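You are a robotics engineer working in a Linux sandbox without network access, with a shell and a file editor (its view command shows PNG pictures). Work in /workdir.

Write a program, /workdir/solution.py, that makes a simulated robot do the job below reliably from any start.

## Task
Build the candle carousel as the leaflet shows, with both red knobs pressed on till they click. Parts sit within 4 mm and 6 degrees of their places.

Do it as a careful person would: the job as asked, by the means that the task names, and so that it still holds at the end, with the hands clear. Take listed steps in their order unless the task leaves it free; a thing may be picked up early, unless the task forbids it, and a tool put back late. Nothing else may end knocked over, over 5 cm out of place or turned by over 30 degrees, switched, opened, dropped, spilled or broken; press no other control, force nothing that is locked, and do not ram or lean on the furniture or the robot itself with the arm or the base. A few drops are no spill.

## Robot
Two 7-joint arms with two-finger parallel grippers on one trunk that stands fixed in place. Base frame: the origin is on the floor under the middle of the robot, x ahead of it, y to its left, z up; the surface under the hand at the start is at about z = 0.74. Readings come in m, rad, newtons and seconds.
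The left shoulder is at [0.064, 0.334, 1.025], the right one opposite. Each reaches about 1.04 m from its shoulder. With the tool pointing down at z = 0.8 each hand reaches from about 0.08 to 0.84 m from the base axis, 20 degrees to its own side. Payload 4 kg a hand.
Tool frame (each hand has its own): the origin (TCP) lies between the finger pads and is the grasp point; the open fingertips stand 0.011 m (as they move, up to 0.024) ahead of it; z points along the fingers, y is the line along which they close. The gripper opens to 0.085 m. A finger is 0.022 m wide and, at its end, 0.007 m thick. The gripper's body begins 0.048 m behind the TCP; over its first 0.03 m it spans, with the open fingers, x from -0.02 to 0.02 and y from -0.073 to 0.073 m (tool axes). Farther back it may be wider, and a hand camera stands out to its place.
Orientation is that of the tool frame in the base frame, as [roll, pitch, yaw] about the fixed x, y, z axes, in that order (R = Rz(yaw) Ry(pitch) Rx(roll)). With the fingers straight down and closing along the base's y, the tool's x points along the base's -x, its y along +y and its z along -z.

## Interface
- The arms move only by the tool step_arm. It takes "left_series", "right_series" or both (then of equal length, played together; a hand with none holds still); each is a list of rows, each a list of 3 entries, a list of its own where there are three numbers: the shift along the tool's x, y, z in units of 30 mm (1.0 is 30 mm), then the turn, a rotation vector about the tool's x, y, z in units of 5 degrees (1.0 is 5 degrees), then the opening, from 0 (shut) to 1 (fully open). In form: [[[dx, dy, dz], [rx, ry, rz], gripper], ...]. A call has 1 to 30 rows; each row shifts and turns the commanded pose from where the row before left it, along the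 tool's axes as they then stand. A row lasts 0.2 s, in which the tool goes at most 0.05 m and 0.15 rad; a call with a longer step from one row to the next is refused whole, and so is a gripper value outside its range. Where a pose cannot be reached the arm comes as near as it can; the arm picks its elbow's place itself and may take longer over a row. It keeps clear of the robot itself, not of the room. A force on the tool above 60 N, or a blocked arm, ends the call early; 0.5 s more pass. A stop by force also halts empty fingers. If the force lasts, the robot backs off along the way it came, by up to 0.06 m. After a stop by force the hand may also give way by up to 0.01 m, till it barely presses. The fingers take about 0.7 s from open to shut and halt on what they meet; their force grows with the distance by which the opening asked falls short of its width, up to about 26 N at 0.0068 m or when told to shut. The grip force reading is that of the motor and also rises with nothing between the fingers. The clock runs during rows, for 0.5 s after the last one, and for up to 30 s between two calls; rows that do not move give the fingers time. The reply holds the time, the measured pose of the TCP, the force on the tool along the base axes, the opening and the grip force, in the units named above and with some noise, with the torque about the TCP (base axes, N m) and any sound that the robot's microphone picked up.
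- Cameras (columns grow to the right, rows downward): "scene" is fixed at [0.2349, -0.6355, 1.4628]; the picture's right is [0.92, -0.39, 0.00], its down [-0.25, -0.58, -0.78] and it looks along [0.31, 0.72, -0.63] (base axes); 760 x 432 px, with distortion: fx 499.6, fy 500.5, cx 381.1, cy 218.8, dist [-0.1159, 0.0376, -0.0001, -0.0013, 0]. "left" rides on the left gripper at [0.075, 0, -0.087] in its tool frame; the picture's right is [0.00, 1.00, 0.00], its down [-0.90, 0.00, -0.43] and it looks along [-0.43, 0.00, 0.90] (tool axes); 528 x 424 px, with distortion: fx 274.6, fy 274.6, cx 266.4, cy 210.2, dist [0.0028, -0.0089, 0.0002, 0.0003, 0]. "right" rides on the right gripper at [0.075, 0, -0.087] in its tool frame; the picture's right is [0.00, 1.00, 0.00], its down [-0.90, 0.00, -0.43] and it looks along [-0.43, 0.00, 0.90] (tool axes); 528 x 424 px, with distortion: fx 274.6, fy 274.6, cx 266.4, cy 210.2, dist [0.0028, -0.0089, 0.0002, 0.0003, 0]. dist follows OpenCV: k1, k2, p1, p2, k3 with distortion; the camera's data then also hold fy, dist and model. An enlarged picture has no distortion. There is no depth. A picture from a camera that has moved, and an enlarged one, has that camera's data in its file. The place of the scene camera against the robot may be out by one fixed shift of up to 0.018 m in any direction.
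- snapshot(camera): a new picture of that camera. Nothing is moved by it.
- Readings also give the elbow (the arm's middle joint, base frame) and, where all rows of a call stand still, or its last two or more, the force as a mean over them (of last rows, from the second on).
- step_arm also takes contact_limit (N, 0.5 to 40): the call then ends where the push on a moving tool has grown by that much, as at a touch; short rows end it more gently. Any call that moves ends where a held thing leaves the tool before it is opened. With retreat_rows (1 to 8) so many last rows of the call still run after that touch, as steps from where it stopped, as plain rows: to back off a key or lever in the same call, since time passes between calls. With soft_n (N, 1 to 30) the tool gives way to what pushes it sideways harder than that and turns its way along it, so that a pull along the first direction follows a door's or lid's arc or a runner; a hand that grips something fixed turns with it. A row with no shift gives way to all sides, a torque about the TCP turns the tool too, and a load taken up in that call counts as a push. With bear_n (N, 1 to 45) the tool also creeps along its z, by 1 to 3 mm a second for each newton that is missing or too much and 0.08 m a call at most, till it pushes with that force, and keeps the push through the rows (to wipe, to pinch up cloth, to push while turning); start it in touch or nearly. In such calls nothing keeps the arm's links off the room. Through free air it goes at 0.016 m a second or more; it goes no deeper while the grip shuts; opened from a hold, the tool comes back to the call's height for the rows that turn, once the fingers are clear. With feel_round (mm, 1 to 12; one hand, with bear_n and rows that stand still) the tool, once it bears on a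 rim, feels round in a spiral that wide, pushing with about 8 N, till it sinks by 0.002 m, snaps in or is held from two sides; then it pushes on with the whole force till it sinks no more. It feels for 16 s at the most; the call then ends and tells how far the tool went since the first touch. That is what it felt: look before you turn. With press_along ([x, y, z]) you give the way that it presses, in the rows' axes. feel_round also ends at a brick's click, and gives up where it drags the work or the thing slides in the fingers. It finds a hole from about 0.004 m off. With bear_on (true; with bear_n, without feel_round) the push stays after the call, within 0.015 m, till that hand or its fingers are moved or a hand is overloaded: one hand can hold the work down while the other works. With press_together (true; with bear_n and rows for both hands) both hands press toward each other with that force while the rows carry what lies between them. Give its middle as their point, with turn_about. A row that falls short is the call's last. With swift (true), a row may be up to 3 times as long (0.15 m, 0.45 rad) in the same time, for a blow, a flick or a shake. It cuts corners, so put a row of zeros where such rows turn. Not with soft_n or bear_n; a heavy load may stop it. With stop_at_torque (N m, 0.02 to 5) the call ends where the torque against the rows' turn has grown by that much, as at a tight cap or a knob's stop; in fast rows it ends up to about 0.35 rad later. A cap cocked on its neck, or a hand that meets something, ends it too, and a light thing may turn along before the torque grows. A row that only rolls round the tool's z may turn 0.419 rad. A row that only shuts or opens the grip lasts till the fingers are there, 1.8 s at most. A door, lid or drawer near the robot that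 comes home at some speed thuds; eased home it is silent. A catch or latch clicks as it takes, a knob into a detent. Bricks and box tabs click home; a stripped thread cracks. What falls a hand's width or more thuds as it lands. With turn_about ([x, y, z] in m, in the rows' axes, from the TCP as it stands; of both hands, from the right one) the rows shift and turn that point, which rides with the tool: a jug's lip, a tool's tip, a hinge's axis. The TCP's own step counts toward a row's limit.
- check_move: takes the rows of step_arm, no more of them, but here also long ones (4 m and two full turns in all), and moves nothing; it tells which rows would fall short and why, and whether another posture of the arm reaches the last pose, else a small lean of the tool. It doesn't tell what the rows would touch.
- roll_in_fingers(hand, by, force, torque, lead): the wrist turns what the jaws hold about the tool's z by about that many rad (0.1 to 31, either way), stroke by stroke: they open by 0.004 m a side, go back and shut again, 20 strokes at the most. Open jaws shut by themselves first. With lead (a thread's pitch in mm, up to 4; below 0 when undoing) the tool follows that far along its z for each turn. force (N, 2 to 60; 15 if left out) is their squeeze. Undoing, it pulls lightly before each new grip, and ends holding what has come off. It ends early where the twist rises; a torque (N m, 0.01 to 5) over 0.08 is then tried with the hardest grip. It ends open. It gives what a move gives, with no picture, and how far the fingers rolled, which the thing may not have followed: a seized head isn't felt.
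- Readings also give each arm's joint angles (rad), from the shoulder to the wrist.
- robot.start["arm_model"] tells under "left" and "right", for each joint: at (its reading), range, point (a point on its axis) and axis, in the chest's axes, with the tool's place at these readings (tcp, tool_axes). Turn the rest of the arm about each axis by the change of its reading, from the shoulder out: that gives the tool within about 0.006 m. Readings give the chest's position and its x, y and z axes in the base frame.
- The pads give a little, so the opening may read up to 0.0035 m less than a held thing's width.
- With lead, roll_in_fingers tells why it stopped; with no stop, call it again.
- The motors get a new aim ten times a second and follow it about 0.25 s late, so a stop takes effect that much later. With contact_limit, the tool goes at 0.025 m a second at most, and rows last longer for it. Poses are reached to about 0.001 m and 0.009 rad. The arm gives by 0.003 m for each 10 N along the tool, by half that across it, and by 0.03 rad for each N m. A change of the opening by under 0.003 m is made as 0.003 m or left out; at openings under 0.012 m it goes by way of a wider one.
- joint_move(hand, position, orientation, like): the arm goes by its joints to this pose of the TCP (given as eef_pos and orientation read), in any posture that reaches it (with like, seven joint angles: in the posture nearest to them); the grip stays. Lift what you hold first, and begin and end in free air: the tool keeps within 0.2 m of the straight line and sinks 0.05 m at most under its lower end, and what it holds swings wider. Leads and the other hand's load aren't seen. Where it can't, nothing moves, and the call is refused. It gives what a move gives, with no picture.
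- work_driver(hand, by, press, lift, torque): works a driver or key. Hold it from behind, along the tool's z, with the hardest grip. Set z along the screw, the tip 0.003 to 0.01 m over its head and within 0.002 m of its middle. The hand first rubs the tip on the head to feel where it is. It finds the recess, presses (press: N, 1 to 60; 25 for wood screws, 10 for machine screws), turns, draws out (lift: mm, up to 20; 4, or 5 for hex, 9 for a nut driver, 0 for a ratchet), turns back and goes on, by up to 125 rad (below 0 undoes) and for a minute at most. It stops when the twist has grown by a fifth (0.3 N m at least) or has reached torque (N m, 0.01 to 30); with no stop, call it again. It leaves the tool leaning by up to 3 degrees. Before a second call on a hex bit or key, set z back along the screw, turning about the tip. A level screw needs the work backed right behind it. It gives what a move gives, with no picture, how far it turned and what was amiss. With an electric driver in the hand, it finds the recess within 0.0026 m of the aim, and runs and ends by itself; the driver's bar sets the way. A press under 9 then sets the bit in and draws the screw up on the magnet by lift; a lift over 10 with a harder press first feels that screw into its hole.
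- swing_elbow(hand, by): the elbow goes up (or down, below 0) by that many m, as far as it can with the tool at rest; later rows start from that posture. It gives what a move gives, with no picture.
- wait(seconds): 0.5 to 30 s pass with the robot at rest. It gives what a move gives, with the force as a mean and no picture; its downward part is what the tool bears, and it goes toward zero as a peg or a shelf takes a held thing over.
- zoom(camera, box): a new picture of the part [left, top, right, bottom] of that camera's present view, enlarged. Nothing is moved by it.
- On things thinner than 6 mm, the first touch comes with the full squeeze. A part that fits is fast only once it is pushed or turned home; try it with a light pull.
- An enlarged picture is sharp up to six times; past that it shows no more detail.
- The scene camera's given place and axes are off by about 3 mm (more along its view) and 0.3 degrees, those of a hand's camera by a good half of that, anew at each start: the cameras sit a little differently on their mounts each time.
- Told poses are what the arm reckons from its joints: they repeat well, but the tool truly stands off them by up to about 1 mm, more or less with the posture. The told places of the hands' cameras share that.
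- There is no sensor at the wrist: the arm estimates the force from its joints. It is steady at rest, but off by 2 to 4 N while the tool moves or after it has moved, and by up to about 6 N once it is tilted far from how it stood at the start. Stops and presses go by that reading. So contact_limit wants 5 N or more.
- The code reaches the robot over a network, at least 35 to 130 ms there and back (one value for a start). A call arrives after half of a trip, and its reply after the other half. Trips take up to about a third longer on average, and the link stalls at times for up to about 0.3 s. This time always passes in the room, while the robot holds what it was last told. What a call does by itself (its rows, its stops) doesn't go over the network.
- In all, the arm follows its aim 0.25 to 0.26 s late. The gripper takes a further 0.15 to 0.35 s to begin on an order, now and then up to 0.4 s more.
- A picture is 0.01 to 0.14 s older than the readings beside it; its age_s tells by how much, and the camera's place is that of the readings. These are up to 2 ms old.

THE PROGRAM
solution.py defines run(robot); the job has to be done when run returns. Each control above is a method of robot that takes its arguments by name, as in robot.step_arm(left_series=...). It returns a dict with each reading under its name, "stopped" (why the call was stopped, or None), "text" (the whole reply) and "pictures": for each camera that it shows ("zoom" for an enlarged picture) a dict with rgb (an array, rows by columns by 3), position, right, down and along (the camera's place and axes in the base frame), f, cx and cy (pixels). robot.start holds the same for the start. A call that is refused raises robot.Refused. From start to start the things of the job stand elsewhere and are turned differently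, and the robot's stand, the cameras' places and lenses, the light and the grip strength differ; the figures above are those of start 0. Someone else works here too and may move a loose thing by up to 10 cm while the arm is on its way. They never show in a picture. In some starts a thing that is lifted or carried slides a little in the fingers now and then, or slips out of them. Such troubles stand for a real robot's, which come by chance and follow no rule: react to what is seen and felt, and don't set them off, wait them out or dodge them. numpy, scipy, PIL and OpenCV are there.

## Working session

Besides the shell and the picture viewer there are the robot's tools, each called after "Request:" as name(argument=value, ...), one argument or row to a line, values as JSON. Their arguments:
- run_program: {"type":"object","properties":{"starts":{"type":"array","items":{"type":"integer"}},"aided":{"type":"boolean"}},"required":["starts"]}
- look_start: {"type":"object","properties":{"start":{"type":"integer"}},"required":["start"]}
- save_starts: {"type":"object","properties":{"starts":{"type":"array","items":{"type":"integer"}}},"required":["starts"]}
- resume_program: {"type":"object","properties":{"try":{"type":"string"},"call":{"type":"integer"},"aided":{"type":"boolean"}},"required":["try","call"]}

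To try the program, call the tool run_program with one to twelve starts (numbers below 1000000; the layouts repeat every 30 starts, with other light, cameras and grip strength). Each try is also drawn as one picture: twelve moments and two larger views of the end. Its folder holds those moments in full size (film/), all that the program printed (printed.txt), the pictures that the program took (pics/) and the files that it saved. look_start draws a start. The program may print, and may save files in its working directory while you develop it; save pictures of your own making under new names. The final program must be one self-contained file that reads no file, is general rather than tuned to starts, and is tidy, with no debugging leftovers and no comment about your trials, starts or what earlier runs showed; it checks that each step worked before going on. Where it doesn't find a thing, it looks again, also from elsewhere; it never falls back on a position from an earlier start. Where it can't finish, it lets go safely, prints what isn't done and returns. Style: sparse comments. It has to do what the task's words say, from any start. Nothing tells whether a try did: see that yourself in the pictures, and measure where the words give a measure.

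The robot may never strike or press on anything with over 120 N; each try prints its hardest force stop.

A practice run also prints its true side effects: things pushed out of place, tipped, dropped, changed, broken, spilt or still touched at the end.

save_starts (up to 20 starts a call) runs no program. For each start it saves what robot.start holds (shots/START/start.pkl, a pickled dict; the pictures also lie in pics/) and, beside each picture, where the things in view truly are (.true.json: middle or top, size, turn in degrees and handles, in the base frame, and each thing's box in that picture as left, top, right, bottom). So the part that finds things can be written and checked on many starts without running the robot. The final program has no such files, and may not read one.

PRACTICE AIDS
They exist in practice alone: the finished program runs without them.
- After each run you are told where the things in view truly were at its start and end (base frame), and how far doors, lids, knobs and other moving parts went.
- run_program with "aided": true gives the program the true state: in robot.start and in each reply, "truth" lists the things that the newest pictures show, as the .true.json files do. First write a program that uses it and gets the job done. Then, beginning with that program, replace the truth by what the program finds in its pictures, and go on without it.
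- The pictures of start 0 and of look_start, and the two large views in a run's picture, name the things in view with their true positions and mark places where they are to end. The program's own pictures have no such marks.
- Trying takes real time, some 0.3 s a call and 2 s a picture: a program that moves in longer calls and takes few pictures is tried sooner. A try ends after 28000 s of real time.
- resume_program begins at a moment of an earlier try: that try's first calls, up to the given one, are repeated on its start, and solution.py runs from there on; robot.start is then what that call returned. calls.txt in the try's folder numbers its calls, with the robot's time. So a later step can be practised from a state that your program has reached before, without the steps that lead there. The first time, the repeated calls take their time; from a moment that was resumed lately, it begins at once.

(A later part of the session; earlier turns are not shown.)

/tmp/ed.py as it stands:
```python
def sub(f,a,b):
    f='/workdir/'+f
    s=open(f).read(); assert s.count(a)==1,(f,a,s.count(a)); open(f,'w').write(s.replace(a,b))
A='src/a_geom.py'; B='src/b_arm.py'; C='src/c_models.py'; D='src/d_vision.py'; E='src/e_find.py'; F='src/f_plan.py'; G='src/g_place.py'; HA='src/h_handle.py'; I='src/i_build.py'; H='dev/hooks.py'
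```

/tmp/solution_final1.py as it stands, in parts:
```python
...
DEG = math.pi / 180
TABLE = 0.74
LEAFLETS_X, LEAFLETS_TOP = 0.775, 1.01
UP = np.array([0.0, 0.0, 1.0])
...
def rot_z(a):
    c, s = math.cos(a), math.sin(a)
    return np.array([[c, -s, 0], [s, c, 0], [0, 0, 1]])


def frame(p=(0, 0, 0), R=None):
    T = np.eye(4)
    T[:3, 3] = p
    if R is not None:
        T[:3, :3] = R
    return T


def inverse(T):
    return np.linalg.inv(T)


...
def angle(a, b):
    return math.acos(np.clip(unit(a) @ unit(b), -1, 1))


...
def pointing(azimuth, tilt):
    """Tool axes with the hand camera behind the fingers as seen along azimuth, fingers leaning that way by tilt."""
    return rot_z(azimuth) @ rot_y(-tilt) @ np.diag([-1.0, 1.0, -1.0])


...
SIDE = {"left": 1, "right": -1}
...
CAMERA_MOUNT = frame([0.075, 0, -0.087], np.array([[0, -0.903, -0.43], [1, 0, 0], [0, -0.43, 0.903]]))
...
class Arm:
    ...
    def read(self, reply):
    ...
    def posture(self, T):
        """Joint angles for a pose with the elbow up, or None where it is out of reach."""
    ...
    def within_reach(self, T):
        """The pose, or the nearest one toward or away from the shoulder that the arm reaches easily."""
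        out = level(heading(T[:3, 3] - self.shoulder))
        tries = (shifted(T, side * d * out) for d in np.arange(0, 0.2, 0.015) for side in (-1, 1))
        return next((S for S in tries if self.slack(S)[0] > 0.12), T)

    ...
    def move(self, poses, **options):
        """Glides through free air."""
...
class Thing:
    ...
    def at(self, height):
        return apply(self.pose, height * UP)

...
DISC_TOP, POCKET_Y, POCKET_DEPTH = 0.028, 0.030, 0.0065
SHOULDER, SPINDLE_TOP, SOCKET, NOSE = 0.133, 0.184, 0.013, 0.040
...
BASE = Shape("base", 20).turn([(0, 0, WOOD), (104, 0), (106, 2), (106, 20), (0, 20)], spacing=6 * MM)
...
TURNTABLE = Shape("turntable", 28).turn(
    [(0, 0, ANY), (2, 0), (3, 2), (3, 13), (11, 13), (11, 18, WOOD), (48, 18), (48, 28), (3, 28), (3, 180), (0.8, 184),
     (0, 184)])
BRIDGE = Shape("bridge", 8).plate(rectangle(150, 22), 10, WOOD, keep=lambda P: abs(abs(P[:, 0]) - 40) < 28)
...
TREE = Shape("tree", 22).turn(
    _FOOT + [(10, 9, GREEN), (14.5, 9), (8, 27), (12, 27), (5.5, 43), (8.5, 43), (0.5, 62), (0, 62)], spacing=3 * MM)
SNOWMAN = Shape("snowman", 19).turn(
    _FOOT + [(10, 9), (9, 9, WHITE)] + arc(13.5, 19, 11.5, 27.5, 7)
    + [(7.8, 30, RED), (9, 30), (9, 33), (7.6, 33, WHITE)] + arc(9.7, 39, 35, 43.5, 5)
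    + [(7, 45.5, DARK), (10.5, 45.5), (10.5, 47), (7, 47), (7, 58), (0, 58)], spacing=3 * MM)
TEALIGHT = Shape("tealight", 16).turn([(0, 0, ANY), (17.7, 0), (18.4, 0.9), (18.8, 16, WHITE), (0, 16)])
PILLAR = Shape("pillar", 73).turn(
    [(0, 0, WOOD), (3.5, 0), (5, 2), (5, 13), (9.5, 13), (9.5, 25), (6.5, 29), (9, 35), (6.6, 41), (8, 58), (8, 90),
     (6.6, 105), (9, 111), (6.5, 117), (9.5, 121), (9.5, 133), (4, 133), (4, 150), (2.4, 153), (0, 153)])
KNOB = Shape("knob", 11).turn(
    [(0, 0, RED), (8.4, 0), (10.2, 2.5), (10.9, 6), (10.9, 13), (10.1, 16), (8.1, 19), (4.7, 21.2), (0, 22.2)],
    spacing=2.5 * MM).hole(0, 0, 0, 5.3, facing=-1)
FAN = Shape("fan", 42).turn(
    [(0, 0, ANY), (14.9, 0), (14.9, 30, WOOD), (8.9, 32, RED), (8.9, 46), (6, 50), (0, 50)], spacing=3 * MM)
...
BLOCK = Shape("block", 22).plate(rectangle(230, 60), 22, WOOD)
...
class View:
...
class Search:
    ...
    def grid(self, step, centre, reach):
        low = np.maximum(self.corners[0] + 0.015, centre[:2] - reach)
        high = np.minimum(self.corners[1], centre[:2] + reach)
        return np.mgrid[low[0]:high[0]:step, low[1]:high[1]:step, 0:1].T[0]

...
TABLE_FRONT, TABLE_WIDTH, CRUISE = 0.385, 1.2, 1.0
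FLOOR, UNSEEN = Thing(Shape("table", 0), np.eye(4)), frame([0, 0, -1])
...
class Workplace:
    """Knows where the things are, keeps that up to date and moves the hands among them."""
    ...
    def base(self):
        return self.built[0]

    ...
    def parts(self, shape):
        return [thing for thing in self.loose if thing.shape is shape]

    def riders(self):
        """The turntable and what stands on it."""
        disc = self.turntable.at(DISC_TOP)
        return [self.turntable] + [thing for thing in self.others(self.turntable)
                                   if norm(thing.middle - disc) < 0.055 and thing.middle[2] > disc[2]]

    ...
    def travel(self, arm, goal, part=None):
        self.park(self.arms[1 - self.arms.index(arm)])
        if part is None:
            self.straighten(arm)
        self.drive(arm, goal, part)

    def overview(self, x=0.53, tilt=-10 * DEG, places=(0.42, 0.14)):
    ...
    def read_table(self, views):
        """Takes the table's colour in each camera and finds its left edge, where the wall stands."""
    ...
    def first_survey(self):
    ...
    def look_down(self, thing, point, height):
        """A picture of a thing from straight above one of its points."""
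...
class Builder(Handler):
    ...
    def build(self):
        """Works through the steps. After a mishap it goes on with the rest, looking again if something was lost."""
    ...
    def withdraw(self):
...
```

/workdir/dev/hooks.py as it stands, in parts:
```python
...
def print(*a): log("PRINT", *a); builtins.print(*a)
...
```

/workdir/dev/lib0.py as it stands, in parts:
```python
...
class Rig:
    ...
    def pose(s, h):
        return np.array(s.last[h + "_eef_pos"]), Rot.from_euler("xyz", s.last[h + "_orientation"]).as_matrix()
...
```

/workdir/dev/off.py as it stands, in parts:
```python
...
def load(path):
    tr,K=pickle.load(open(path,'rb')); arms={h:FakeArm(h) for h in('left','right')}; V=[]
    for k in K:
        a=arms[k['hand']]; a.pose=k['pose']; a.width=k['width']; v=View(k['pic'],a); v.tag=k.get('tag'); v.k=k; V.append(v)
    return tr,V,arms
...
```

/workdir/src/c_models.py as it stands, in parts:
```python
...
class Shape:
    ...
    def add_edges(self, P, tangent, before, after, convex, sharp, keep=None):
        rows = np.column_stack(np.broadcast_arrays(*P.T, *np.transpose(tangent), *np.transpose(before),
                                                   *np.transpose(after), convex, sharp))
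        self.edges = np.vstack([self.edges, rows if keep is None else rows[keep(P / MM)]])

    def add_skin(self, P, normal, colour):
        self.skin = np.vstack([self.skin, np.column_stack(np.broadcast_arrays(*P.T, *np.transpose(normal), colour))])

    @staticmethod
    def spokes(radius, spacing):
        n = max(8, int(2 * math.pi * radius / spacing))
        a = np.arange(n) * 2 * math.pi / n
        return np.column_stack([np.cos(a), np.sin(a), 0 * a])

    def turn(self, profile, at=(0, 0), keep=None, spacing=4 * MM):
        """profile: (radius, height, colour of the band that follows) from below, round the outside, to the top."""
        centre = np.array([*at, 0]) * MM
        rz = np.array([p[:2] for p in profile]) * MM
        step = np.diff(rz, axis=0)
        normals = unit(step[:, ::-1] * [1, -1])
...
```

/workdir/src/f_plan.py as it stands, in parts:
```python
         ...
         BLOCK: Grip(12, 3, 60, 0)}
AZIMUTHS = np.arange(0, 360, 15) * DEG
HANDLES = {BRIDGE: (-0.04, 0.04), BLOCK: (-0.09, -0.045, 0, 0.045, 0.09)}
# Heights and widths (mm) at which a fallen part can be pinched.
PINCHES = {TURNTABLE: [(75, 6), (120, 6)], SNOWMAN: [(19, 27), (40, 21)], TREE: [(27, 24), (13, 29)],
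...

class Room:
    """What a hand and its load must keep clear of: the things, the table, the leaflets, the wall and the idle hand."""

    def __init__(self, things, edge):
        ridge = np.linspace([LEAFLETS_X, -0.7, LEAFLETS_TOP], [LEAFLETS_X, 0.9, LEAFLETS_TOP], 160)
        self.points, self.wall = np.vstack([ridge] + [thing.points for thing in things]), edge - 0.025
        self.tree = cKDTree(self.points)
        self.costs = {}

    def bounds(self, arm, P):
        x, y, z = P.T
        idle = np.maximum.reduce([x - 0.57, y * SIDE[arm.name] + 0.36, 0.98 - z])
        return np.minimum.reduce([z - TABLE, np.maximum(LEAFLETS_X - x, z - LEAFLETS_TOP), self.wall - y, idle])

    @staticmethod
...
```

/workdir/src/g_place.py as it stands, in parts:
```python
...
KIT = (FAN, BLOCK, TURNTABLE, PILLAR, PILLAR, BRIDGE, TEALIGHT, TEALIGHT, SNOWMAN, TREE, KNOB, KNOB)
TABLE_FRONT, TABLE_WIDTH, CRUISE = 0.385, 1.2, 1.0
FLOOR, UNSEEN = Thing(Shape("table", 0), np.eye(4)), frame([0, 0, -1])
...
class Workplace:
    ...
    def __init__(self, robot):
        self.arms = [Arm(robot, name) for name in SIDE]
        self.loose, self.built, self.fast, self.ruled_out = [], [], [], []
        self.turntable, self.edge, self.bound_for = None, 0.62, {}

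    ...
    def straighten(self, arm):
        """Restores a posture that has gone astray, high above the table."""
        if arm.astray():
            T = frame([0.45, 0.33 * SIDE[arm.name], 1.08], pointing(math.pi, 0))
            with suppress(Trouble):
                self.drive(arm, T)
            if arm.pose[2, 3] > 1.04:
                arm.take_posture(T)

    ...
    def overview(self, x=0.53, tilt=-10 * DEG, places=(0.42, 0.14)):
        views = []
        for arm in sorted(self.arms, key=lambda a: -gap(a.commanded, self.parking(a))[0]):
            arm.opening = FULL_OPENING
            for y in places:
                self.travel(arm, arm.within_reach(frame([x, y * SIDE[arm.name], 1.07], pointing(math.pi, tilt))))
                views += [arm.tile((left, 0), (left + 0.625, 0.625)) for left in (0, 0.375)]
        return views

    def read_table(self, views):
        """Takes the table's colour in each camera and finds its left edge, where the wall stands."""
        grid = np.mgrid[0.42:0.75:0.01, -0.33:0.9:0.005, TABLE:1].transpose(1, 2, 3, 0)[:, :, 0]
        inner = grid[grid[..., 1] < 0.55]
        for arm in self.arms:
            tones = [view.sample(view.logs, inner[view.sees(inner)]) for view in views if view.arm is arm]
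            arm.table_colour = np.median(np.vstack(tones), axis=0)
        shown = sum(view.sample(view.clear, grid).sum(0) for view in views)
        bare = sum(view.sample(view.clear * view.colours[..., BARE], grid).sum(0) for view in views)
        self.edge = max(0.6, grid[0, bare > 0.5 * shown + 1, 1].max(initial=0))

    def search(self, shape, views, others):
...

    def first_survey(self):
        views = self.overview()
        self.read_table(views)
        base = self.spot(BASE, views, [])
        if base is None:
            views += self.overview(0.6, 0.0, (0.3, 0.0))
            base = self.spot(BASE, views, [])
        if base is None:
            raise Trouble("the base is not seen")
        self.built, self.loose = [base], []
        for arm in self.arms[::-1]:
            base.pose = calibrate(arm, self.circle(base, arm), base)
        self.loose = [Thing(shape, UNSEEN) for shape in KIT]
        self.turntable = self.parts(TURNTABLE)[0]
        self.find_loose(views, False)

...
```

```bash
cd /workdir && PYTHONPATH=/tmp python3 - <<'E'
from ed import *
sub(F,'''class Room:
''','''def off_wall(y, edge):
    """The nearest y at which an upright hand keeps clear of the wall beyond the table's left edge."""
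    return min(y, edge - 0.13)


class Room:
''')
sub(F,'''[LEAFLETS_X, -0.7, LEAFLETS_TOP], [LEAFLETS_X, 0.9, LEAFLETS_TOP], 160)''','''[LEAFLETS_X, -0.9, LEAFLETS_TOP], [LEAFLETS_X, 0.9, LEAFLETS_TOP], 180)''')
sub(F,'''        self.points, self.wall = np.vstack([ridge] + [thing.points for thing in things]), edge - 0.025
''','''        self.points, self.edge = np.vstack([ridge] + [thing.points for thing in things]), edge
''')
sub(F,'''        idle = np.maximum.reduce([x - 0.57, y * SIDE[arm.name] + 0.36, 0.98 - z])
        return np.minimum.reduce([z - TABLE, np.maximum(LEAFLETS_X - x, z - LEAFLETS_TOP), self.wall - y, idle])
''','''        side = SIDE[arm.name]
        idle = np.maximum.reduce([x - 0.57, (y - off_wall(-side * PARKING_Y, self.edge)) * side - 0.1, 0.98 - z])
        return np.minimum.reduce([z - TABLE, np.maximum(LEAFLETS_X - x, z - LEAFLETS_TOP), self.edge - y, idle])
''')
sub(F,'''AZIMUTHS = np.arange(0, 360, 15) * DEG
''','''AZIMUTHS = np.arange(0, 360, 15) * DEG
PARKING_Y = 0.46
''')
sub(G,'''TABLE_FRONT, TABLE_WIDTH, CRUISE = 0.385, 1.2, 1.0''','''TABLE_FRONT, TABLE_WIDTH, NEAREST_EDGE, CRUISE = 0.385, 1.2, 0.45, 1.0''')
sub(G,'''None, 0.62, {}''','''None, NEAREST_EDGE, {}''')
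sub(G,'''    @staticmethod
    def parking(arm):
        return frame([0.43, 0.46 * SIDE[arm.name], 1.03], pointing(math.pi, 0))
''','''    def parking(self, arm):
        return frame([0.43, off_wall(PARKING_Y * SIDE[arm.name], self.edge), 1.03], pointing(math.pi, 0))
''')
sub(G,'''frame([0.45, 0.33 * SIDE[arm.name], 1.08], pointing(math.pi, 0))''','''frame([0.45, off_wall(arm.shoulder[1], self.edge - 0.12), 1.08], pointing(math.pi, 0))''')
sub(G,'''                self.travel(arm, arm.within_reach(frame([x, y * SIDE[arm.name], 1.07], pointing(math.pi, tilt))))
''','''                T = frame([x, off_wall(y * SIDE[arm.name], self.edge), 1.07], pointing(math.pi, tilt))
                self.travel(arm, arm.within_reach(T))
''')
sub(G,'''        inner = grid[grid[..., 1] < 0.55]
''','''        inner = grid[grid[..., 1] < NEAREST_EDGE]
''')
sub(G,'''        self.edge = max(0.6, grid[0, bare > 0.5 * shown + 1, 1].max(initial=0))
''','''        self.edge = grid[0, bare > 0.5 * shown + 1, 1].max(initial=NEAREST_EDGE)
''')
sub(G,'''    def first_survey(self):
        views = self.overview()
''','''    def first_survey(self):
        """Finds the wall from the middle of the table, then the base, checks the cameras on it and finds the parts."""
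        self.read_table(self.overview(places=(0.14,)))
        views = self.overview()
''')
E
cat > dev/e1.py <<'E'
import glob,json,sys,os
exec(''.join(open(f).read() for f in sorted(glob.glob('/workdir/src/*.py'))))
class A: pass
def views_of(run,n=8):
    arms={}
    for nm in SIDE:
        a=A(); a.name=nm; a.camera_error=np.eye(4); a.offset=np.zeros(3); a.width=0.085; arms[nm]=a
    out=[]
    for f in sorted(glob.glob(f'{run}/pics/*_zoom.png'))[:n]:
        j=json.load(open(f[:-3]+'json')); j['rgb']=cv2.imread(f)[...,::-1].copy()
        a=arms['left' if j['position'][1]>0 else 'right']
        a.pose=frame(j['position'],np.column_stack([j[k] for k in('right','down','along')]))@inverse(CAMERA_MOUNT)
        out.append(View(j,a))
    return list(arms.values()),out
if __name__=='__main__':
  res={}
  for run in sorted(glob.glob('/workdir/runs/0[123]*')):
    arms,vs=views_of(run); ys=[round(v.told[1,3],2) for v in vs]
    if sorted(set(np.abs(ys)))!=[0.14,0.42] or len(vs)<8: continue
    W=Workplace.__new__(Workplace); W.arms=arms
    W.read_table([v for v in vs if abs(v.told[1,3])<0.2]); e1=W.edge
    arms,vs=views_of(run); W.arms=arms; W.read_table(vs)
    res.setdefault(int(run.split('start')[1])%30,[]).append('%.0f/%.0f'%(e1*1000,W.edge*1000))
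  for k in sorted(res): print(k,*res[k])
E
cd dev; OMP_NUM_THREADS=1 python3 e1.py; python3 - <<'E'
import pickle
print([(s,round(pickle.load(open(f'/workdir/shots/{s}/start.pkl','rb'))['left_eef_pos'][1],2)) for s in range(30)])
E
```

```text
0 585/810 585/810 590/810 585/815
1 585/610 585/610 585/610 585/610
2 585/815 585/810 590/815 590/815 590/815
3 590/760 585/760 590/765 585/760
4 585/760 585/765 590/760 590/760
5 585/610 585/610 585/610
6 585/715 585/710 585/715 585/715
7 585/610 585/610 590/610
8 585/755 585/760 585/755
9 590/615 585/610 585/610
10 590/710 590/715 590/715
11 585/705 590/710
12 585/710 585/710
13 585/760 585/760 585/765
14 585/660 585/660 585/665
15 590/815 590/815 585/810 585/810
16 585/615 590/615 585/610
17 585/715 585/715 590/715
18 585/660 585/660 590/660
19 590/710 585/710 590/710
20 590/665
21 590/810
22 585/660
23 515/510
24 585/715
25 510/505
26 585/715
27 585/665
28 585/810
29 585/765
[(0, 0.33), (1, 0.19), (2, 0.41), (3, 0.21), (4, 0.39), (5, 0.13), (6, 0.23), (7, 0.15), (8, 0.51), (9, 0.13), (10, 0.16), (11, 0.23), (12, 0.22), (13, 0.31), (14, 0.15), (15, 0.29), (16, 0.26), (17, 0.18), (18, 0.22), (19, 0.22), (20, 0.21), (21, 0.38), (22, 0.21), (23, 0.07), (24, 0.19), (25, 0.18), (26, 0.33), (27, 0.14), (28, 0.3), (29, 0.39)]
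```

```bash
cd /workdir && cat > dev/y1.py <<'E'
import glob,pickle,json,sys,time,io,contextlib
exec(''.join(open(f).read() for f in sorted(glob.glob('/workdir/src/*.py'))))
NAMES={'carousel base':BASE,'carousel turntable':TURNTABLE,'turned fir tree':TREE,'turned snowman':SNOWMAN,'carousel pillar':PILLAR,'carousel bridge':BRIDGE,'carousel fan':FAN,'carousel tealight':TEALIGHT,'ball knob':KNOB,'spindle block':BLOCK}
EDGES=[810,610,815,760,760,610,715,610,760,610,715,710,710,760,660,815,615,715,660,710,665,810,660,510,715,505,715,665,810,765]
class Rb: pass
def layout(s):
    ts={}
    for f in glob.glob(f'/workdir/shots/{s}/pics/*.true.json'):
        for t in json.load(open(f))['things']:
            if t['name'] in NAMES: ts[(t['name'],tuple(t['centre']))]=t
    things=[]
    for t in ts.values():
        sh=NAMES[t['name']]
        T=frame([*t['centre'][:2],t['foot_top_z'][0]],rot_z(t['yaw']*DEG if sh in(BASE,BLOCK,BRIDGE,FAN,SNOWMAN) else 0))
        if sh is TURNTABLE and t['tilt']>3: T[2,3]=0.74
        things.append(Thing(sh,T))
    return things
def play(a,poses,free=True,**k):
    a.pose=a.commanded=poses[-1]; q=a.posture(a.pose)
    if q is not None: a.joints=q
    if a.held: a.held.pose=a.pose@a.hold
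Arm.play=play
def jaws(a,o): a.opening=o; a.width=o if a.grip is None or o>=a.grip.width else a.grip.width
Arm.jaws=jaws
Arm.press=lambda a: setattr(a,'clicked',True)
Arm.picture=lambda a,P: None
class Sim(Builder):
    def __init__(s,start,things,edge):
        rb=Rb(); rb.start=pickle.load(open(f'/workdir/shots/{start}/start.pkl','rb')); super().__init__(rb)
        s.edge,s.log=edge,[]
        s.built=[t for t in things if t.shape is BASE]; s.loose=[t for t in things if t.shape is not BASE]; s.turntable=s.parts(TURNTABLE)[0]
    def ready(s):
        for a in s.arms: a.play([s.parking(a)])
    def first_survey(s): pass
    def survey(s): pass
    def confirm(s,*a): pass
    def measure(s,*a): pass
    def circle(s,*a): return []
    def read_spin(s,*a): return 1
    def read_nose(s,m): s.look_down(m,m.at(NOSE),0.28 if m in s.riders() else 0.2)
    def read_pockets(s): s.look_down(s.turntable,s.turntable.at(DISC_TOP)-[0.03,0,0],0.33)
    def carry(s,part,move,carrier,local,entry):
        s.log.append('%s%s:%s%.0f/%.1f'%(part.shape.name[:4],'*'*(carrier is FLOOR),move.arm.name[0],angle(-(carrier.pose@local@move.hold.pose)[:3,2],UP)/DEG,move.cost))
        super().carry(part,move,carrier,local,entry)
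with_lean=with_wick=lambda p,*a:p
def sim(s,yaw=None,x=None):
    things=layout(s); base=[t for t in things if t.shape is BASE][0]
    if not any(t.shape is TURNTABLE for t in things) or not any(t.shape is BLOCK for t in things): return 'skip'
    if yaw is not None: base.pose=frame(base.pose[:3,3],rot_z(yaw*DEG))
    S=Sim(s,things,EDGES[s]/1000); out=io.StringIO(); t0=time.time()
    with contextlib.redirect_stdout(out):
        try: S.build(); S.withdraw(); r='ok'
        except Trouble as e: r='FAIL %s'%e
    return '%s x%.0f %s | %s | %.0fs'%(r,base.pose[0,3]*1000,' '.join(S.log),sorted(set(f[2] for f in S.failures)),time.time()-t0)
if __name__=='__main__':
    for s,yaw in eval(sys.argv[1]): print(s,yaw,sim(s,yaw),flush=True)
E
cd dev; export OMP_NUM_THREADS=1; (python3 y1.py "[(25,None),(23,None)]+[(25,y) for y in range(-180,180,30)]" > /tmp/y1a.log 2>&1 &  python3 y1.py "[(28,y) for y in range(-180,180,30)]" > /tmp/y1b.log 2>&1; wait); cat /tmp/y1a.log /tmp/y1b.log | cut -c1-330
```

```text
25 None ok x622 turn:r0/0.0 snow:l35/0.5 tree:r35/0.5 teal:r15/0.1 teal:l15/0.1 pill:r15/0.1 pill:r0/0.0 brid:l0/0.6 knob:r15/0.2 knob:r0/0.0 fan:r15/0.1 | [] | 12s
23 None ok x635 turn:r0/0.0 snow:r35/0.4 tree:r35/0.3 teal:r0/0.1 teal:r15/0.1 pill:r0/0.0 pill:r0/0.0 brid:r0/0.0 knob:r0/0.0 knob:r0/0.0 fan:r15/0.1 | [] | 9s
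25 -180 ok x622 turn:r0/0.0 snow:l35/0.5 tree:r35/0.5 teal:r15/0.1 teal:l15/0.1 pill:r0/0.0 pill:r15/0.1 brid:l0/0.8 knob:r15/0.1 knob:r15/0.1 fan:r15/0.1 | [] | 11s
25 -150 ok x622 turn:r0/0.0 snow:l35/0.5 tree:r35/0.5 teal:r15/0.1 teal:l0/0.1 pill:r0/0.0 pill:r15/0.1 brid:r0/1.0 knob:r15/0.1 knob:r15/0.1 fan:r15/0.1 | [] | 12s
25 -120 ok x622 turn:r0/0.0 snow:l35/0.5 tree:r35/0.5 teal:r15/0.1 teal:r15/0.1 pill:r15/0.1 pill:r0/0.0 brid:r0/0.8 knob:r15/0.1 knob:r15/0.1 fan:r15/0.1 | [] | 12s
25 -90 ok x622 turn:r0/0.0 snow:l35/0.5 tree:r35/0.5 teal:r0/0.1 teal:r15/0.1 pill:r0/0.0 pill:r0/0.0 brid:r0/0.8 knob:r0/0.0 knob:r15/0.1 fan:r15/0.1 | [] | 12s
25 -60 ok x622 turn:r0/0.0 snow:l35/0.5 tree:r35/0.5 teal:r0/0.1 teal:l15/0.1 pill:r0/0.0 pill:r0/0.0 brid:l0/0.5 knob:r15/0.1 knob:r0/0.0 fan:r15/0.1 | [] | 11s
25 -30 ok x622 turn:r0/0.0 snow:l35/0.5 tree:r35/0.5 teal:r15/0.1 teal:l15/0.1 pill:r0/0.0 pill:r0/0.0 brid:l0/0.4 knob:r15/0.1 knob:r0/0.0 fan:r15/0.1 | [] | 11s
25 0 ok x622 turn:r0/0.0 snow:l35/0.5 tree:r35/0.5 teal:r15/0.1 teal:r15/0.1 pill:r0/0.0 pill:r15/0.1 brid:l0/0.8 knob:r15/0.1 knob:r15/0.1 fan:r15/0.1 | [] | 12s
25 30 FAIL there is no way to take hold of the tealight x622 turn:r0/0.0 snow:l35/0.5 tree:r35/0.5 | ['there is no way to take hold of the tealight'] | 77s
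25 60 FAIL there is no way to take hold of the tealight x622 turn:r0/0.0 snow:l35/0.5 tree:r35/0.5 | ['there is no way to take hold of the tealight'] | 77s
25 90 ok x622 turn:r0/0.0 snow:l35/0.5 tree:r35/0.5 teal:r0/0.2 teal:r15/0.2 pill:r0/0.0 pill:r0/0.0 brid:r0/0.8 knob:r0/0.0 knob:r15/0.1 fan:r15/0.1 | [] | 14s
25 120 FAIL there is no way to take hold of the tealight x622 turn:r0/0.0 snow:l35/0.5 tree:r35/0.5 | ['there is no way to take hold of the tealight'] | 56s
25 150 FAIL there is no way to take hold of the tealight x622 turn:r0/0.0 snow:l35/0.5 tree:r35/0.5 | ['there is no way to take hold of the tealight'] | 56s
28 -180 ok x641 turn:l0/0.0 snow:l35/0.5 tree:r35/0.5 teal:l25/0.5 teal:l15/0.1 pill:l25/0.4 pill:r15/0.1 brid:l0/0.0 knob:r35/0.5 knob:l0/0.0 fan:l15/0.1 | [] | 9s
28 -150 ok x641 turn:l0/0.0 snow:l35/0.5 tree:r35/0.5 teal:l15/0.1 teal:r15/0.1 pill:l15/0.2 pill:r15/0.1 brid:l0/0.1 knob:l15/0.1 knob:r15/0.1 fan:l15/0.1 | [] | 9s
28 -120 ok x641 turn:l0/0.0 snow:l35/0.5 tree:r35/0.5 teal:l15/0.1 teal:r15/0.1 pill:l15/0.2 pill:r15/0.1 brid:l0/0.1 knob:l0/0.0 knob:r15/0.1 fan:l0/0.1 | [] | 8s
28 -90 ok x641 turn:l0/0.0 snow:l35/0.5 tree:r35/0.5 teal:l0/0.1 teal:l0/0.1 pill:l25/0.2 pill:r15/0.1 brid:l0/0.1 knob:l0/0.0 knob:r15/0.1 fan:l15/0.1 | [] | 8s
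28 -60 ok x641 turn:l0/0.0 snow:l35/0.5 tree:r35/0.5 teal:l0/0.1 teal:r15/0.1 pill:l25/0.2 pill:r25/0.2 brid:l0/0.4 knob:l0/0.0 knob:r25/0.2 fan:l15/0.1 | [] | 9s
28 -30 ok x641 turn:l0/0.0 snow:l35/0.5 tree:r35/0.5 teal:l15/0.1 teal:l15/0.1 pill:r15/0.1 pill:l25/0.3 brid:l0/0.0 knob:r25/0.4 knob:l0/0.0 fan:l0/0.1 | [] | 9s
28 0 ok x641 turn:l0/0.0 snow:l35/0.5 tree:r35/0.5 teal:r25/0.5 teal:l0/0.1 pill:r15/0.1 pill:l15/0.2 brid:l0/0.0 knob:r15/0.1 knob:l15/0.1 fan:l15/0.1 | [] | 10s
28 30 FAIL there is no way to take hold of the tealight x641 turn:l0/0.0 snow:l35/0.5 tree:r35/0.5 | ['there is no way to take hold of the tealight'] | 56s
28 60 FAIL there is no way to take hold of the tealight x641 turn:l0/0.0 snow:l35/0.5 tree:r35/0.5 | ['there is no way to take hold of the tealight'] | 62s
28 90 ok x641 turn:l0/0.0 snow:l35/0.5 tree:r35/0.5 teal:r35/1.0 teal:l35/1.0 pill:l25/0.2 pill:r15/0.1 brid:l0/0.1 knob:l0/0.0 knob:r15/0.1 fan:l15/0.1 | [] | 12s
28 120 FAIL there is no way to take hold of the tealight x641 turn:l0/0.0 snow:l35/0.5 tree:r35/0.5 | ['there is no way to take hold of the tealight'] | 59s
28 150 FAIL there is no way to take hold of the tealight x641 turn:l0/0.0 snow:l35/0.5 tree:r35/0.5 | ['there is no way to take hold of the tealight'] | 56s
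```

```bash
cd /workdir/dev && python3 - <<'E'
import glob,json
for s in range(30):
    seen={}
    for f in glob.glob(f'/workdir/shots/{s}/pics/*.true.json'):
        for t in json.load(open(f))['things']: seen[t['name']]=t
    print(s,'base',seen['carousel base']['centre'][:2],seen['carousel base']['yaw'],'| block',seen.get('spindle block',{}).get('yaw'),'| fan',seen.get('carousel fan',{}).get('yaw'),*[(n[:3],seen[n]['centre'][:2],seen[n].get('size'),seen[n]['yaw']) for n in ('carousel leaflet','box leaflet') if n in seen])
E
```

```text
0 base [0.635, 0.185] -92.0 | block None | fan -90.0
1 base [0.639, -0.077] -92.0 | block -87.0 | fan -92.0 ('car', [0.866, 0.206], [0.42, 0.193, 0.265], -90.0)
2 base [0.636, 0.14] -90.0 | block -67.0 | fan -90.0 ('car', [0.879, 0.38], [0.42, 0.193, 0.265], -90.0) ('box', [0.861, -0.08], [0.42, 0.193, 0.265], 90.0)
3 base [0.622, 0.106] -86.0 | block -89.0 | fan -180.0 ('car', [0.887, 0.323], [0.42, 0.193, 0.265], -89.0)
4 base [0.619, 0.082] -97.0 | block -90.0 | fan -88.0 ('car', [0.874, 0.349], [0.42, 0.193, 0.265], -91.0) ('box', [0.861, -0.13], [0.42, 0.193, 0.265], 90.0)
5 base [0.607, -0.064] 86.0 | block -91.0 | fan -121.0
6 base [0.626, 0.018] -92.0 | block -92.0 | fan -157.0 ('car', [0.888, 0.264], [0.42, 0.193, 0.265], -91.0)
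7 base [0.614, -0.021] -4.0 | block -90.0 | fan -27.0 ('car', [0.879, 0.209], [0.42, 0.193, 0.265], -89.0) ('box', [0.861, -0.28], [0.42, 0.193, 0.265], 90.0)
8 base [0.635, 0.1] -90.0 | block -89.0 | fan -84.0 ('car', [0.889, 0.323], [0.42, 0.193, 0.265], -91.0) ('box', [0.861, -0.13], [0.42, 0.193, 0.265], 90.0)
9 base [0.629, -0.034] -86.0 | block -86.0 | fan -107.0 ('car', [0.877, 0.199], [0.42, 0.193, 0.265], -90.0)
10 base [0.634, 0.049] -88.0 | block -84.0 | fan -90.0 ('car', [0.873, 0.259], [0.42, 0.193, 0.265], -92.0) ('box', [0.861, -0.18], [0.42, 0.193, 0.265], 90.0)
11 base [0.637, 0.038] -91.0 | block -95.0 | fan -79.0 ('car', [0.879, 0.28], [0.42, 0.193, 0.265], -90.0)
12 base [0.635, 0.05] -90.0 | block -84.0 | fan 120.0 ('car', [0.879, 0.291], [0.42, 0.193, 0.265], -89.0)
13 base [0.627, 0.093] -88.0 | block -86.0 | fan 4.0 ('box', [0.861, -0.13], [0.42, 0.193, 0.265], 90.0)
14 base [0.594, 0.009] -86.0 | block -88.0 | fan -90.0 ('box', [0.861, -0.23], [0.42, 0.193, 0.265], 90.0)
15 base [0.598, 0.173] -88.0 | block -90.0 | fan -74.0 ('box', [0.861, -0.08], [0.42, 0.193, 0.265], 90.0)
16 base [0.639, -0.011] -88.0 | block -79.0 | fan -81.0 ('car', [0.879, 0.185], [0.42, 0.193, 0.265], -91.0)
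17 base [0.636, 0.07] -87.0 | block -90.0 | fan 166.0
18 base [0.622, 0.022] -87.0 | block -93.0 | fan 179.0 ('car', [0.884, 0.228], [0.42, 0.193, 0.265], -92.0)
19 base [0.62, 0.045] -84.0 | block -90.0 | fan 156.0 ('car', [0.887, 0.268], [0.42, 0.193, 0.265], -90.0)
20 base [0.602, -0.003] -89.0 | block -89.0 | fan -90.0 ('car', [0.879, 0.23], [0.42, 0.193, 0.265], -90.0)
21 base [0.634, 0.163] -91.0 | block -77.0 | fan -93.0 ('box', [0.861, -0.08], [0.42, 0.193, 0.265], 90.0)
22 base [0.617, 0.015] -83.0 | block -100.0 | fan -80.0 ('car', [0.878, 0.275], [0.42, 0.193, 0.265], -93.0) ('box', [0.861, -0.23], [0.42, 0.193, 0.265], 90.0)
23 base [0.635, -0.15] -90.0 | block -98.0 | fan 92.0 ('car', [0.879, 0.08], [0.42, 0.193, 0.265], -90.0)
24 base [0.615, 0.041] -89.0 | block -86.0 | fan -92.0 ('car', [0.863, 0.27], [0.42, 0.193, 0.265], -89.0) ('box', [0.861, -0.18], [0.42, 0.193, 0.265], 90.0)
25 base [0.622, -0.101] -9.0 | block -92.0 | fan 163.0
26 base [0.636, 0.047] -94.0 | block -114.0 | fan 178.0 ('car', [0.889, 0.269], [0.42, 0.193, 0.265], -90.0)
27 base [0.625, -0.037] -86.0 | block None | fan 94.0
28 base [0.641, 0.152] -90.0 | block -93.0 | fan 57.0 ('box', [0.861, -0.08], [0.42, 0.193, 0.265], 90.0)
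29 base [0.636, 0.106] -92.0 | block -90.0 | fan 169.0
```

```bash
cd /workdir; ls; ls src dev; cat mk.sh; wc -l src/*.py; cat dev/y1.py
```

```text
__pycache__
dev
lg.sh
mk.sh
mont.py
pics
runs
shots
show_starts.py
solution.py
src
start0
dev:
e1.py
hooks.py
k0.py
k1.py
k2.py
k3.py
kv.py
last.py
lib0.py
log.py
m1.py
mk.py
n2.py
o1.py
o10.py
o11.py
o2.py
o3.py
o4.py
o5.py
o6.py
o7.py
o8.py
o9.py
off.py
p1.py
p2.py
pfit.py
q1.py
r1.py
r10.py
r2.py
r3.py
r4.py
r5.log
r5.py
r5b.log
r6.py
r7.py
r9.py
rect.py
s1.py
s2.py
s3.py
s4.py
s5.py
s6.py
s7.py
s8.py
s9.py
t1.py
t2.py
t3.py
t4.py
t5.py
t6.py
top.py
u1.py
u2.py
u3.py
v1.py
v2.py
v3.py
v4.py
v5.py
v6.py
v7.py
v8.py
w1.py
x_post.py
x_press.py
x_tea.py
y1.py

src:
a_geom.py
b_arm.py
c_models.py
d_vision.py
e_find.py
f_plan.py
g_place.py
h_handle.py
i_build.py
#!/bin/bash
cd /workdir
if [ "$1" = final ]; then cat src/*.py > solution.py; else cat src/*.py dev/hooks.py > solution.py; fi
python3 -m py_compile solution.py && python3 -m pyflakes solution.py 2>/dev/null | grep -v redefinition | head
   127 src/a_geom.py
   229 src/b_arm.py
   198 src/c_models.py
   240 src/d_vision.py
   310 src/e_find.py
   233 src/f_plan.py
   264 src/g_place.py
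   194 src/h_handle.py
   233 src/i_build.py
  2028 total
import glob,pickle,json,sys,time,io,contextlib
exec(''.join(open(f).read() for f in sorted(glob.glob('/workdir/src/*.py'))))
NAMES={'carousel base':BASE,'carousel turntable':TURNTABLE,'turned fir tree':TREE,'turned snowman':SNOWMAN,'carousel pillar':PILLAR,'carousel bridge':BRIDGE,'carousel fan':FAN,'carousel tealight':TEALIGHT,'ball knob':KNOB,'spindle block':BLOCK}
EDGES=[810,610,815,760,760,610,715,610,760,610,715,710,710,760,660,815,615,715,660,710,665,810,660,510,715,505,715,665,810,765]
class Rb: pass
def layout(s):
    ts={}
    for f in glob.glob(f'/workdir/shots/{s}/pics/*.true.json'):
        for t in json.load(open(f))['things']:
            if t['name'] in NAMES: ts[(t['name'],tuple(t['centre']))]=t
    things=[]
    for t in ts.values():
        sh=NAMES[t['name']]
        T=frame([*t['centre'][:2],t['foot_top_z'][0]],rot_z(t['yaw']*DEG if sh in(BASE,BLOCK,BRIDGE,FAN,SNOWMAN) else 0))
        if sh is TURNTABLE and t['tilt']>3: T[2,3]=0.74
        things.append(Thing(sh,T))
    return things
def play(a,poses,free=True,**k):
    a.pose=a.commanded=poses[-1]; q=a.posture(a.pose)
    if q is not None: a.joints=q
    if a.held: a.held.pose=a.pose@a.hold
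Arm.play=play
def jaws(a,o): a.opening=o; a.width=o if a.grip is None or o>=a.grip.width else a.grip.width
Arm.jaws=jaws
Arm.press=lambda a: setattr(a,'clicked',True)
Arm.picture=lambda a,P: None
class Sim(Builder):
    def __init__(s,start,things,edge):
        rb=Rb(); rb.start=pickle.load(open(f'/workdir/shots/{start}/start.pkl','rb')); super().__init__(rb)
        s.edge,s.log=edge,[]
        s.built=[t for t in things if t.shape is BASE]; s.loose=[t for t in things if t.shape is not BASE]; s.turntable=s.parts(TURNTABLE)[0]
    def ready(s):
        for a in s.arms: a.play([s.parking(a)])
    def first_survey(s): pass
    def survey(s): pass
    def confirm(s,*a): pass
    def measure(s,*a): pass
    def circle(s,*a): return []
    def read_spin(s,*a): return 1
    def read_nose(s,m): s.look_down(m,m.at(NOSE),0.28 if m in s.riders() else 0.2)
    def read_pockets(s): s.look_down(s.turntable,s.turntable.at(DISC_TOP)-[0.03,0,0],0.33)
    def carry(s,part,move,carrier,local,entry):
        s.log.append('%s%s:%s%.0f/%.1f'%(part.shape.name[:4],'*'*(carrier is FLOOR),move.arm.name[0],angle(-(carrier.pose@local@move.hold.pose)[:3,2],UP)/DEG,move.cost))
        super().carry(part,move,carrier,local,entry)
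with_lean=with_wick=lambda p,*a:p
def sim(s,yaw=None,x=None):
    things=layout(s); base=[t for t in things if t.shape is BASE][0]
    if not any(t.shape is TURNTABLE for t in things) or not any(t.shape is BLOCK for t in things): return 'skip'
    if yaw is not None: base.pose=frame(base.pose[:3,3],rot_z(yaw*DEG))
    S=Sim(s,things,EDGES[s]/1000); out=io.StringIO(); t0=time.time()
    with contextlib.redirect_stdout(out):
        try: S.build(); S.withdraw(); r='ok'
        except Trouble as e: r='FAIL %s'%e
    return '%s x%.0f %s | %s | %.0fs'%(r,base.pose[0,3]*1000,' '.join(S.log),sorted(set(f[2] for f in S.failures)),time.time()-t0)
if __name__=='__main__':
    for s,yaw in eval(sys.argv[1]): print(s,yaw,sim(s,yaw),flush=True)
```

```bash
cd /workdir/dev; (OMP_NUM_THREADS=1 timeout 550 python3 y1.py "[(5,None),(5,78),(5,100),(25,None),(7,None),(5,80)]" > /tmp/y_a.log 2>&1 &) ; OMP_NUM_THREADS=1 timeout 550 python3 y1.py "[(25,80),(25,100),(7,82),(7,98),(7,170),(7,-170)]" > /tmp/y_b.log 2>&1; cat /tmp/y_a.log /tmp/y_b.log
```

```text
5 None ok x607 turn:r0/0.0 snow:l35/0.5 tree:r35/0.5 teal:r0/0.1 teal:l25/0.2 pill:r15/0.1 pill:r15/0.1 brid:r0/0.0 knob:r0/0.0 knob:r0/0.0 fan:l15/0.1 | [] | 12s
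5 78 ok x607 turn:r0/0.0 snow:l35/0.5 tree:r35/0.5 teal:r0/0.1 teal:l25/0.5 pill:r15/0.1 pill:r15/0.1 brid:r0/0.0 knob:r15/0.1 knob:r0/0.0 fan:l15/0.1 | [] | 13s
5 100 ok x607 turn:r0/0.0 snow:l35/0.5 tree:r35/0.5 teal:r0/0.2 teal:l15/0.1 pill:r15/0.1 pill:r15/0.1 brid:l0/0.0 knob:r0/0.0 knob:r0/0.0 fan:l15/0.1 | [] | 13s
25 None ok x622 turn:r0/0.0 snow:l35/0.5 tree:r35/0.5 teal:r15/0.1 teal:l15/0.1 pill:r15/0.1 pill:r0/0.0 brid:l0/0.6 knob:r15/0.2 knob:r0/0.0 fan:r15/0.1 | [] | 12s
7 None ok x614 turn:r0/0.0 snow:r25/0.8 tree:r35/0.3 teal:r15/0.1 teal:l15/0.1 pill:r15/0.1 pill:r0/0.0 brid:r0/0.1 knob:r15/0.1 knob:r0/0.0 fan:l15/0.1 | [] | 13s
5 80 ok x607 turn:r0/0.0 snow:l35/0.5 tree:r35/0.5 teal:r0/0.1 teal:l25/0.4 pill:r15/0.1 pill:r15/0.1 brid:r0/0.0 knob:r0/0.1 knob:r0/0.0 fan:l15/0.1 | [] | 14s
25 80 ok x622 turn:r0/0.0 snow:l35/0.5 tree:r35/0.5 teal:l35/0.7 teal:r0/0.1 pill:r0/0.0 pill:r0/0.0 brid:r0/0.8 knob:r0/0.0 knob:r15/0.1 fan:r15/0.1 | [] | 13s
25 100 ok x622 turn:r0/0.0 snow:l35/0.5 tree:r35/0.5 teal:r0/0.1 teal:r25/0.6 pill:r0/0.0 pill:r0/0.0 brid:r0/0.8 knob:r0/0.0 knob:r15/0.1 fan:r15/0.1 | [] | 12s
7 82 ok x614 turn:r0/0.0 snow:r25/0.8 tree:r35/0.3 teal:l0/0.4 teal:r0/0.1 pill:r15/0.1 pill:r0/0.0 brid:l0/0.0 knob:r15/0.1 knob:r0/0.0 fan:l15/0.1 | [] | 14s
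7 98 ok x614 turn:r0/0.0 snow:r25/0.8 tree:r35/0.3 teal:l0/0.1 teal:r0/0.3 pill:r0/0.0 pill:r0/0.0 brid:l0/0.1 knob:r15/0.1 knob:r0/0.0 fan:l15/0.1 | [] | 14s
7 170 ok x614 turn:r0/0.0 snow:r25/0.8 tree:r35/0.3 teal:l25/0.2 teal:r15/0.1 pill:r15/0.1 pill:r0/0.0 brid:r0/0.1 knob:r15/0.1 knob:r0/0.0 fan:l15/0.1 | [] | 14s
7 -170 ok x614 turn:r0/0.0 snow:r25/0.8 tree:r35/0.3 teal:l15/0.1 teal:r15/0.1 pill:r0/0.0 pill:r15/0.1 brid:r0/0.0 knob:r15/0.1 knob:r0/0.0 fan:l15/0.1 | [] | 13s
```

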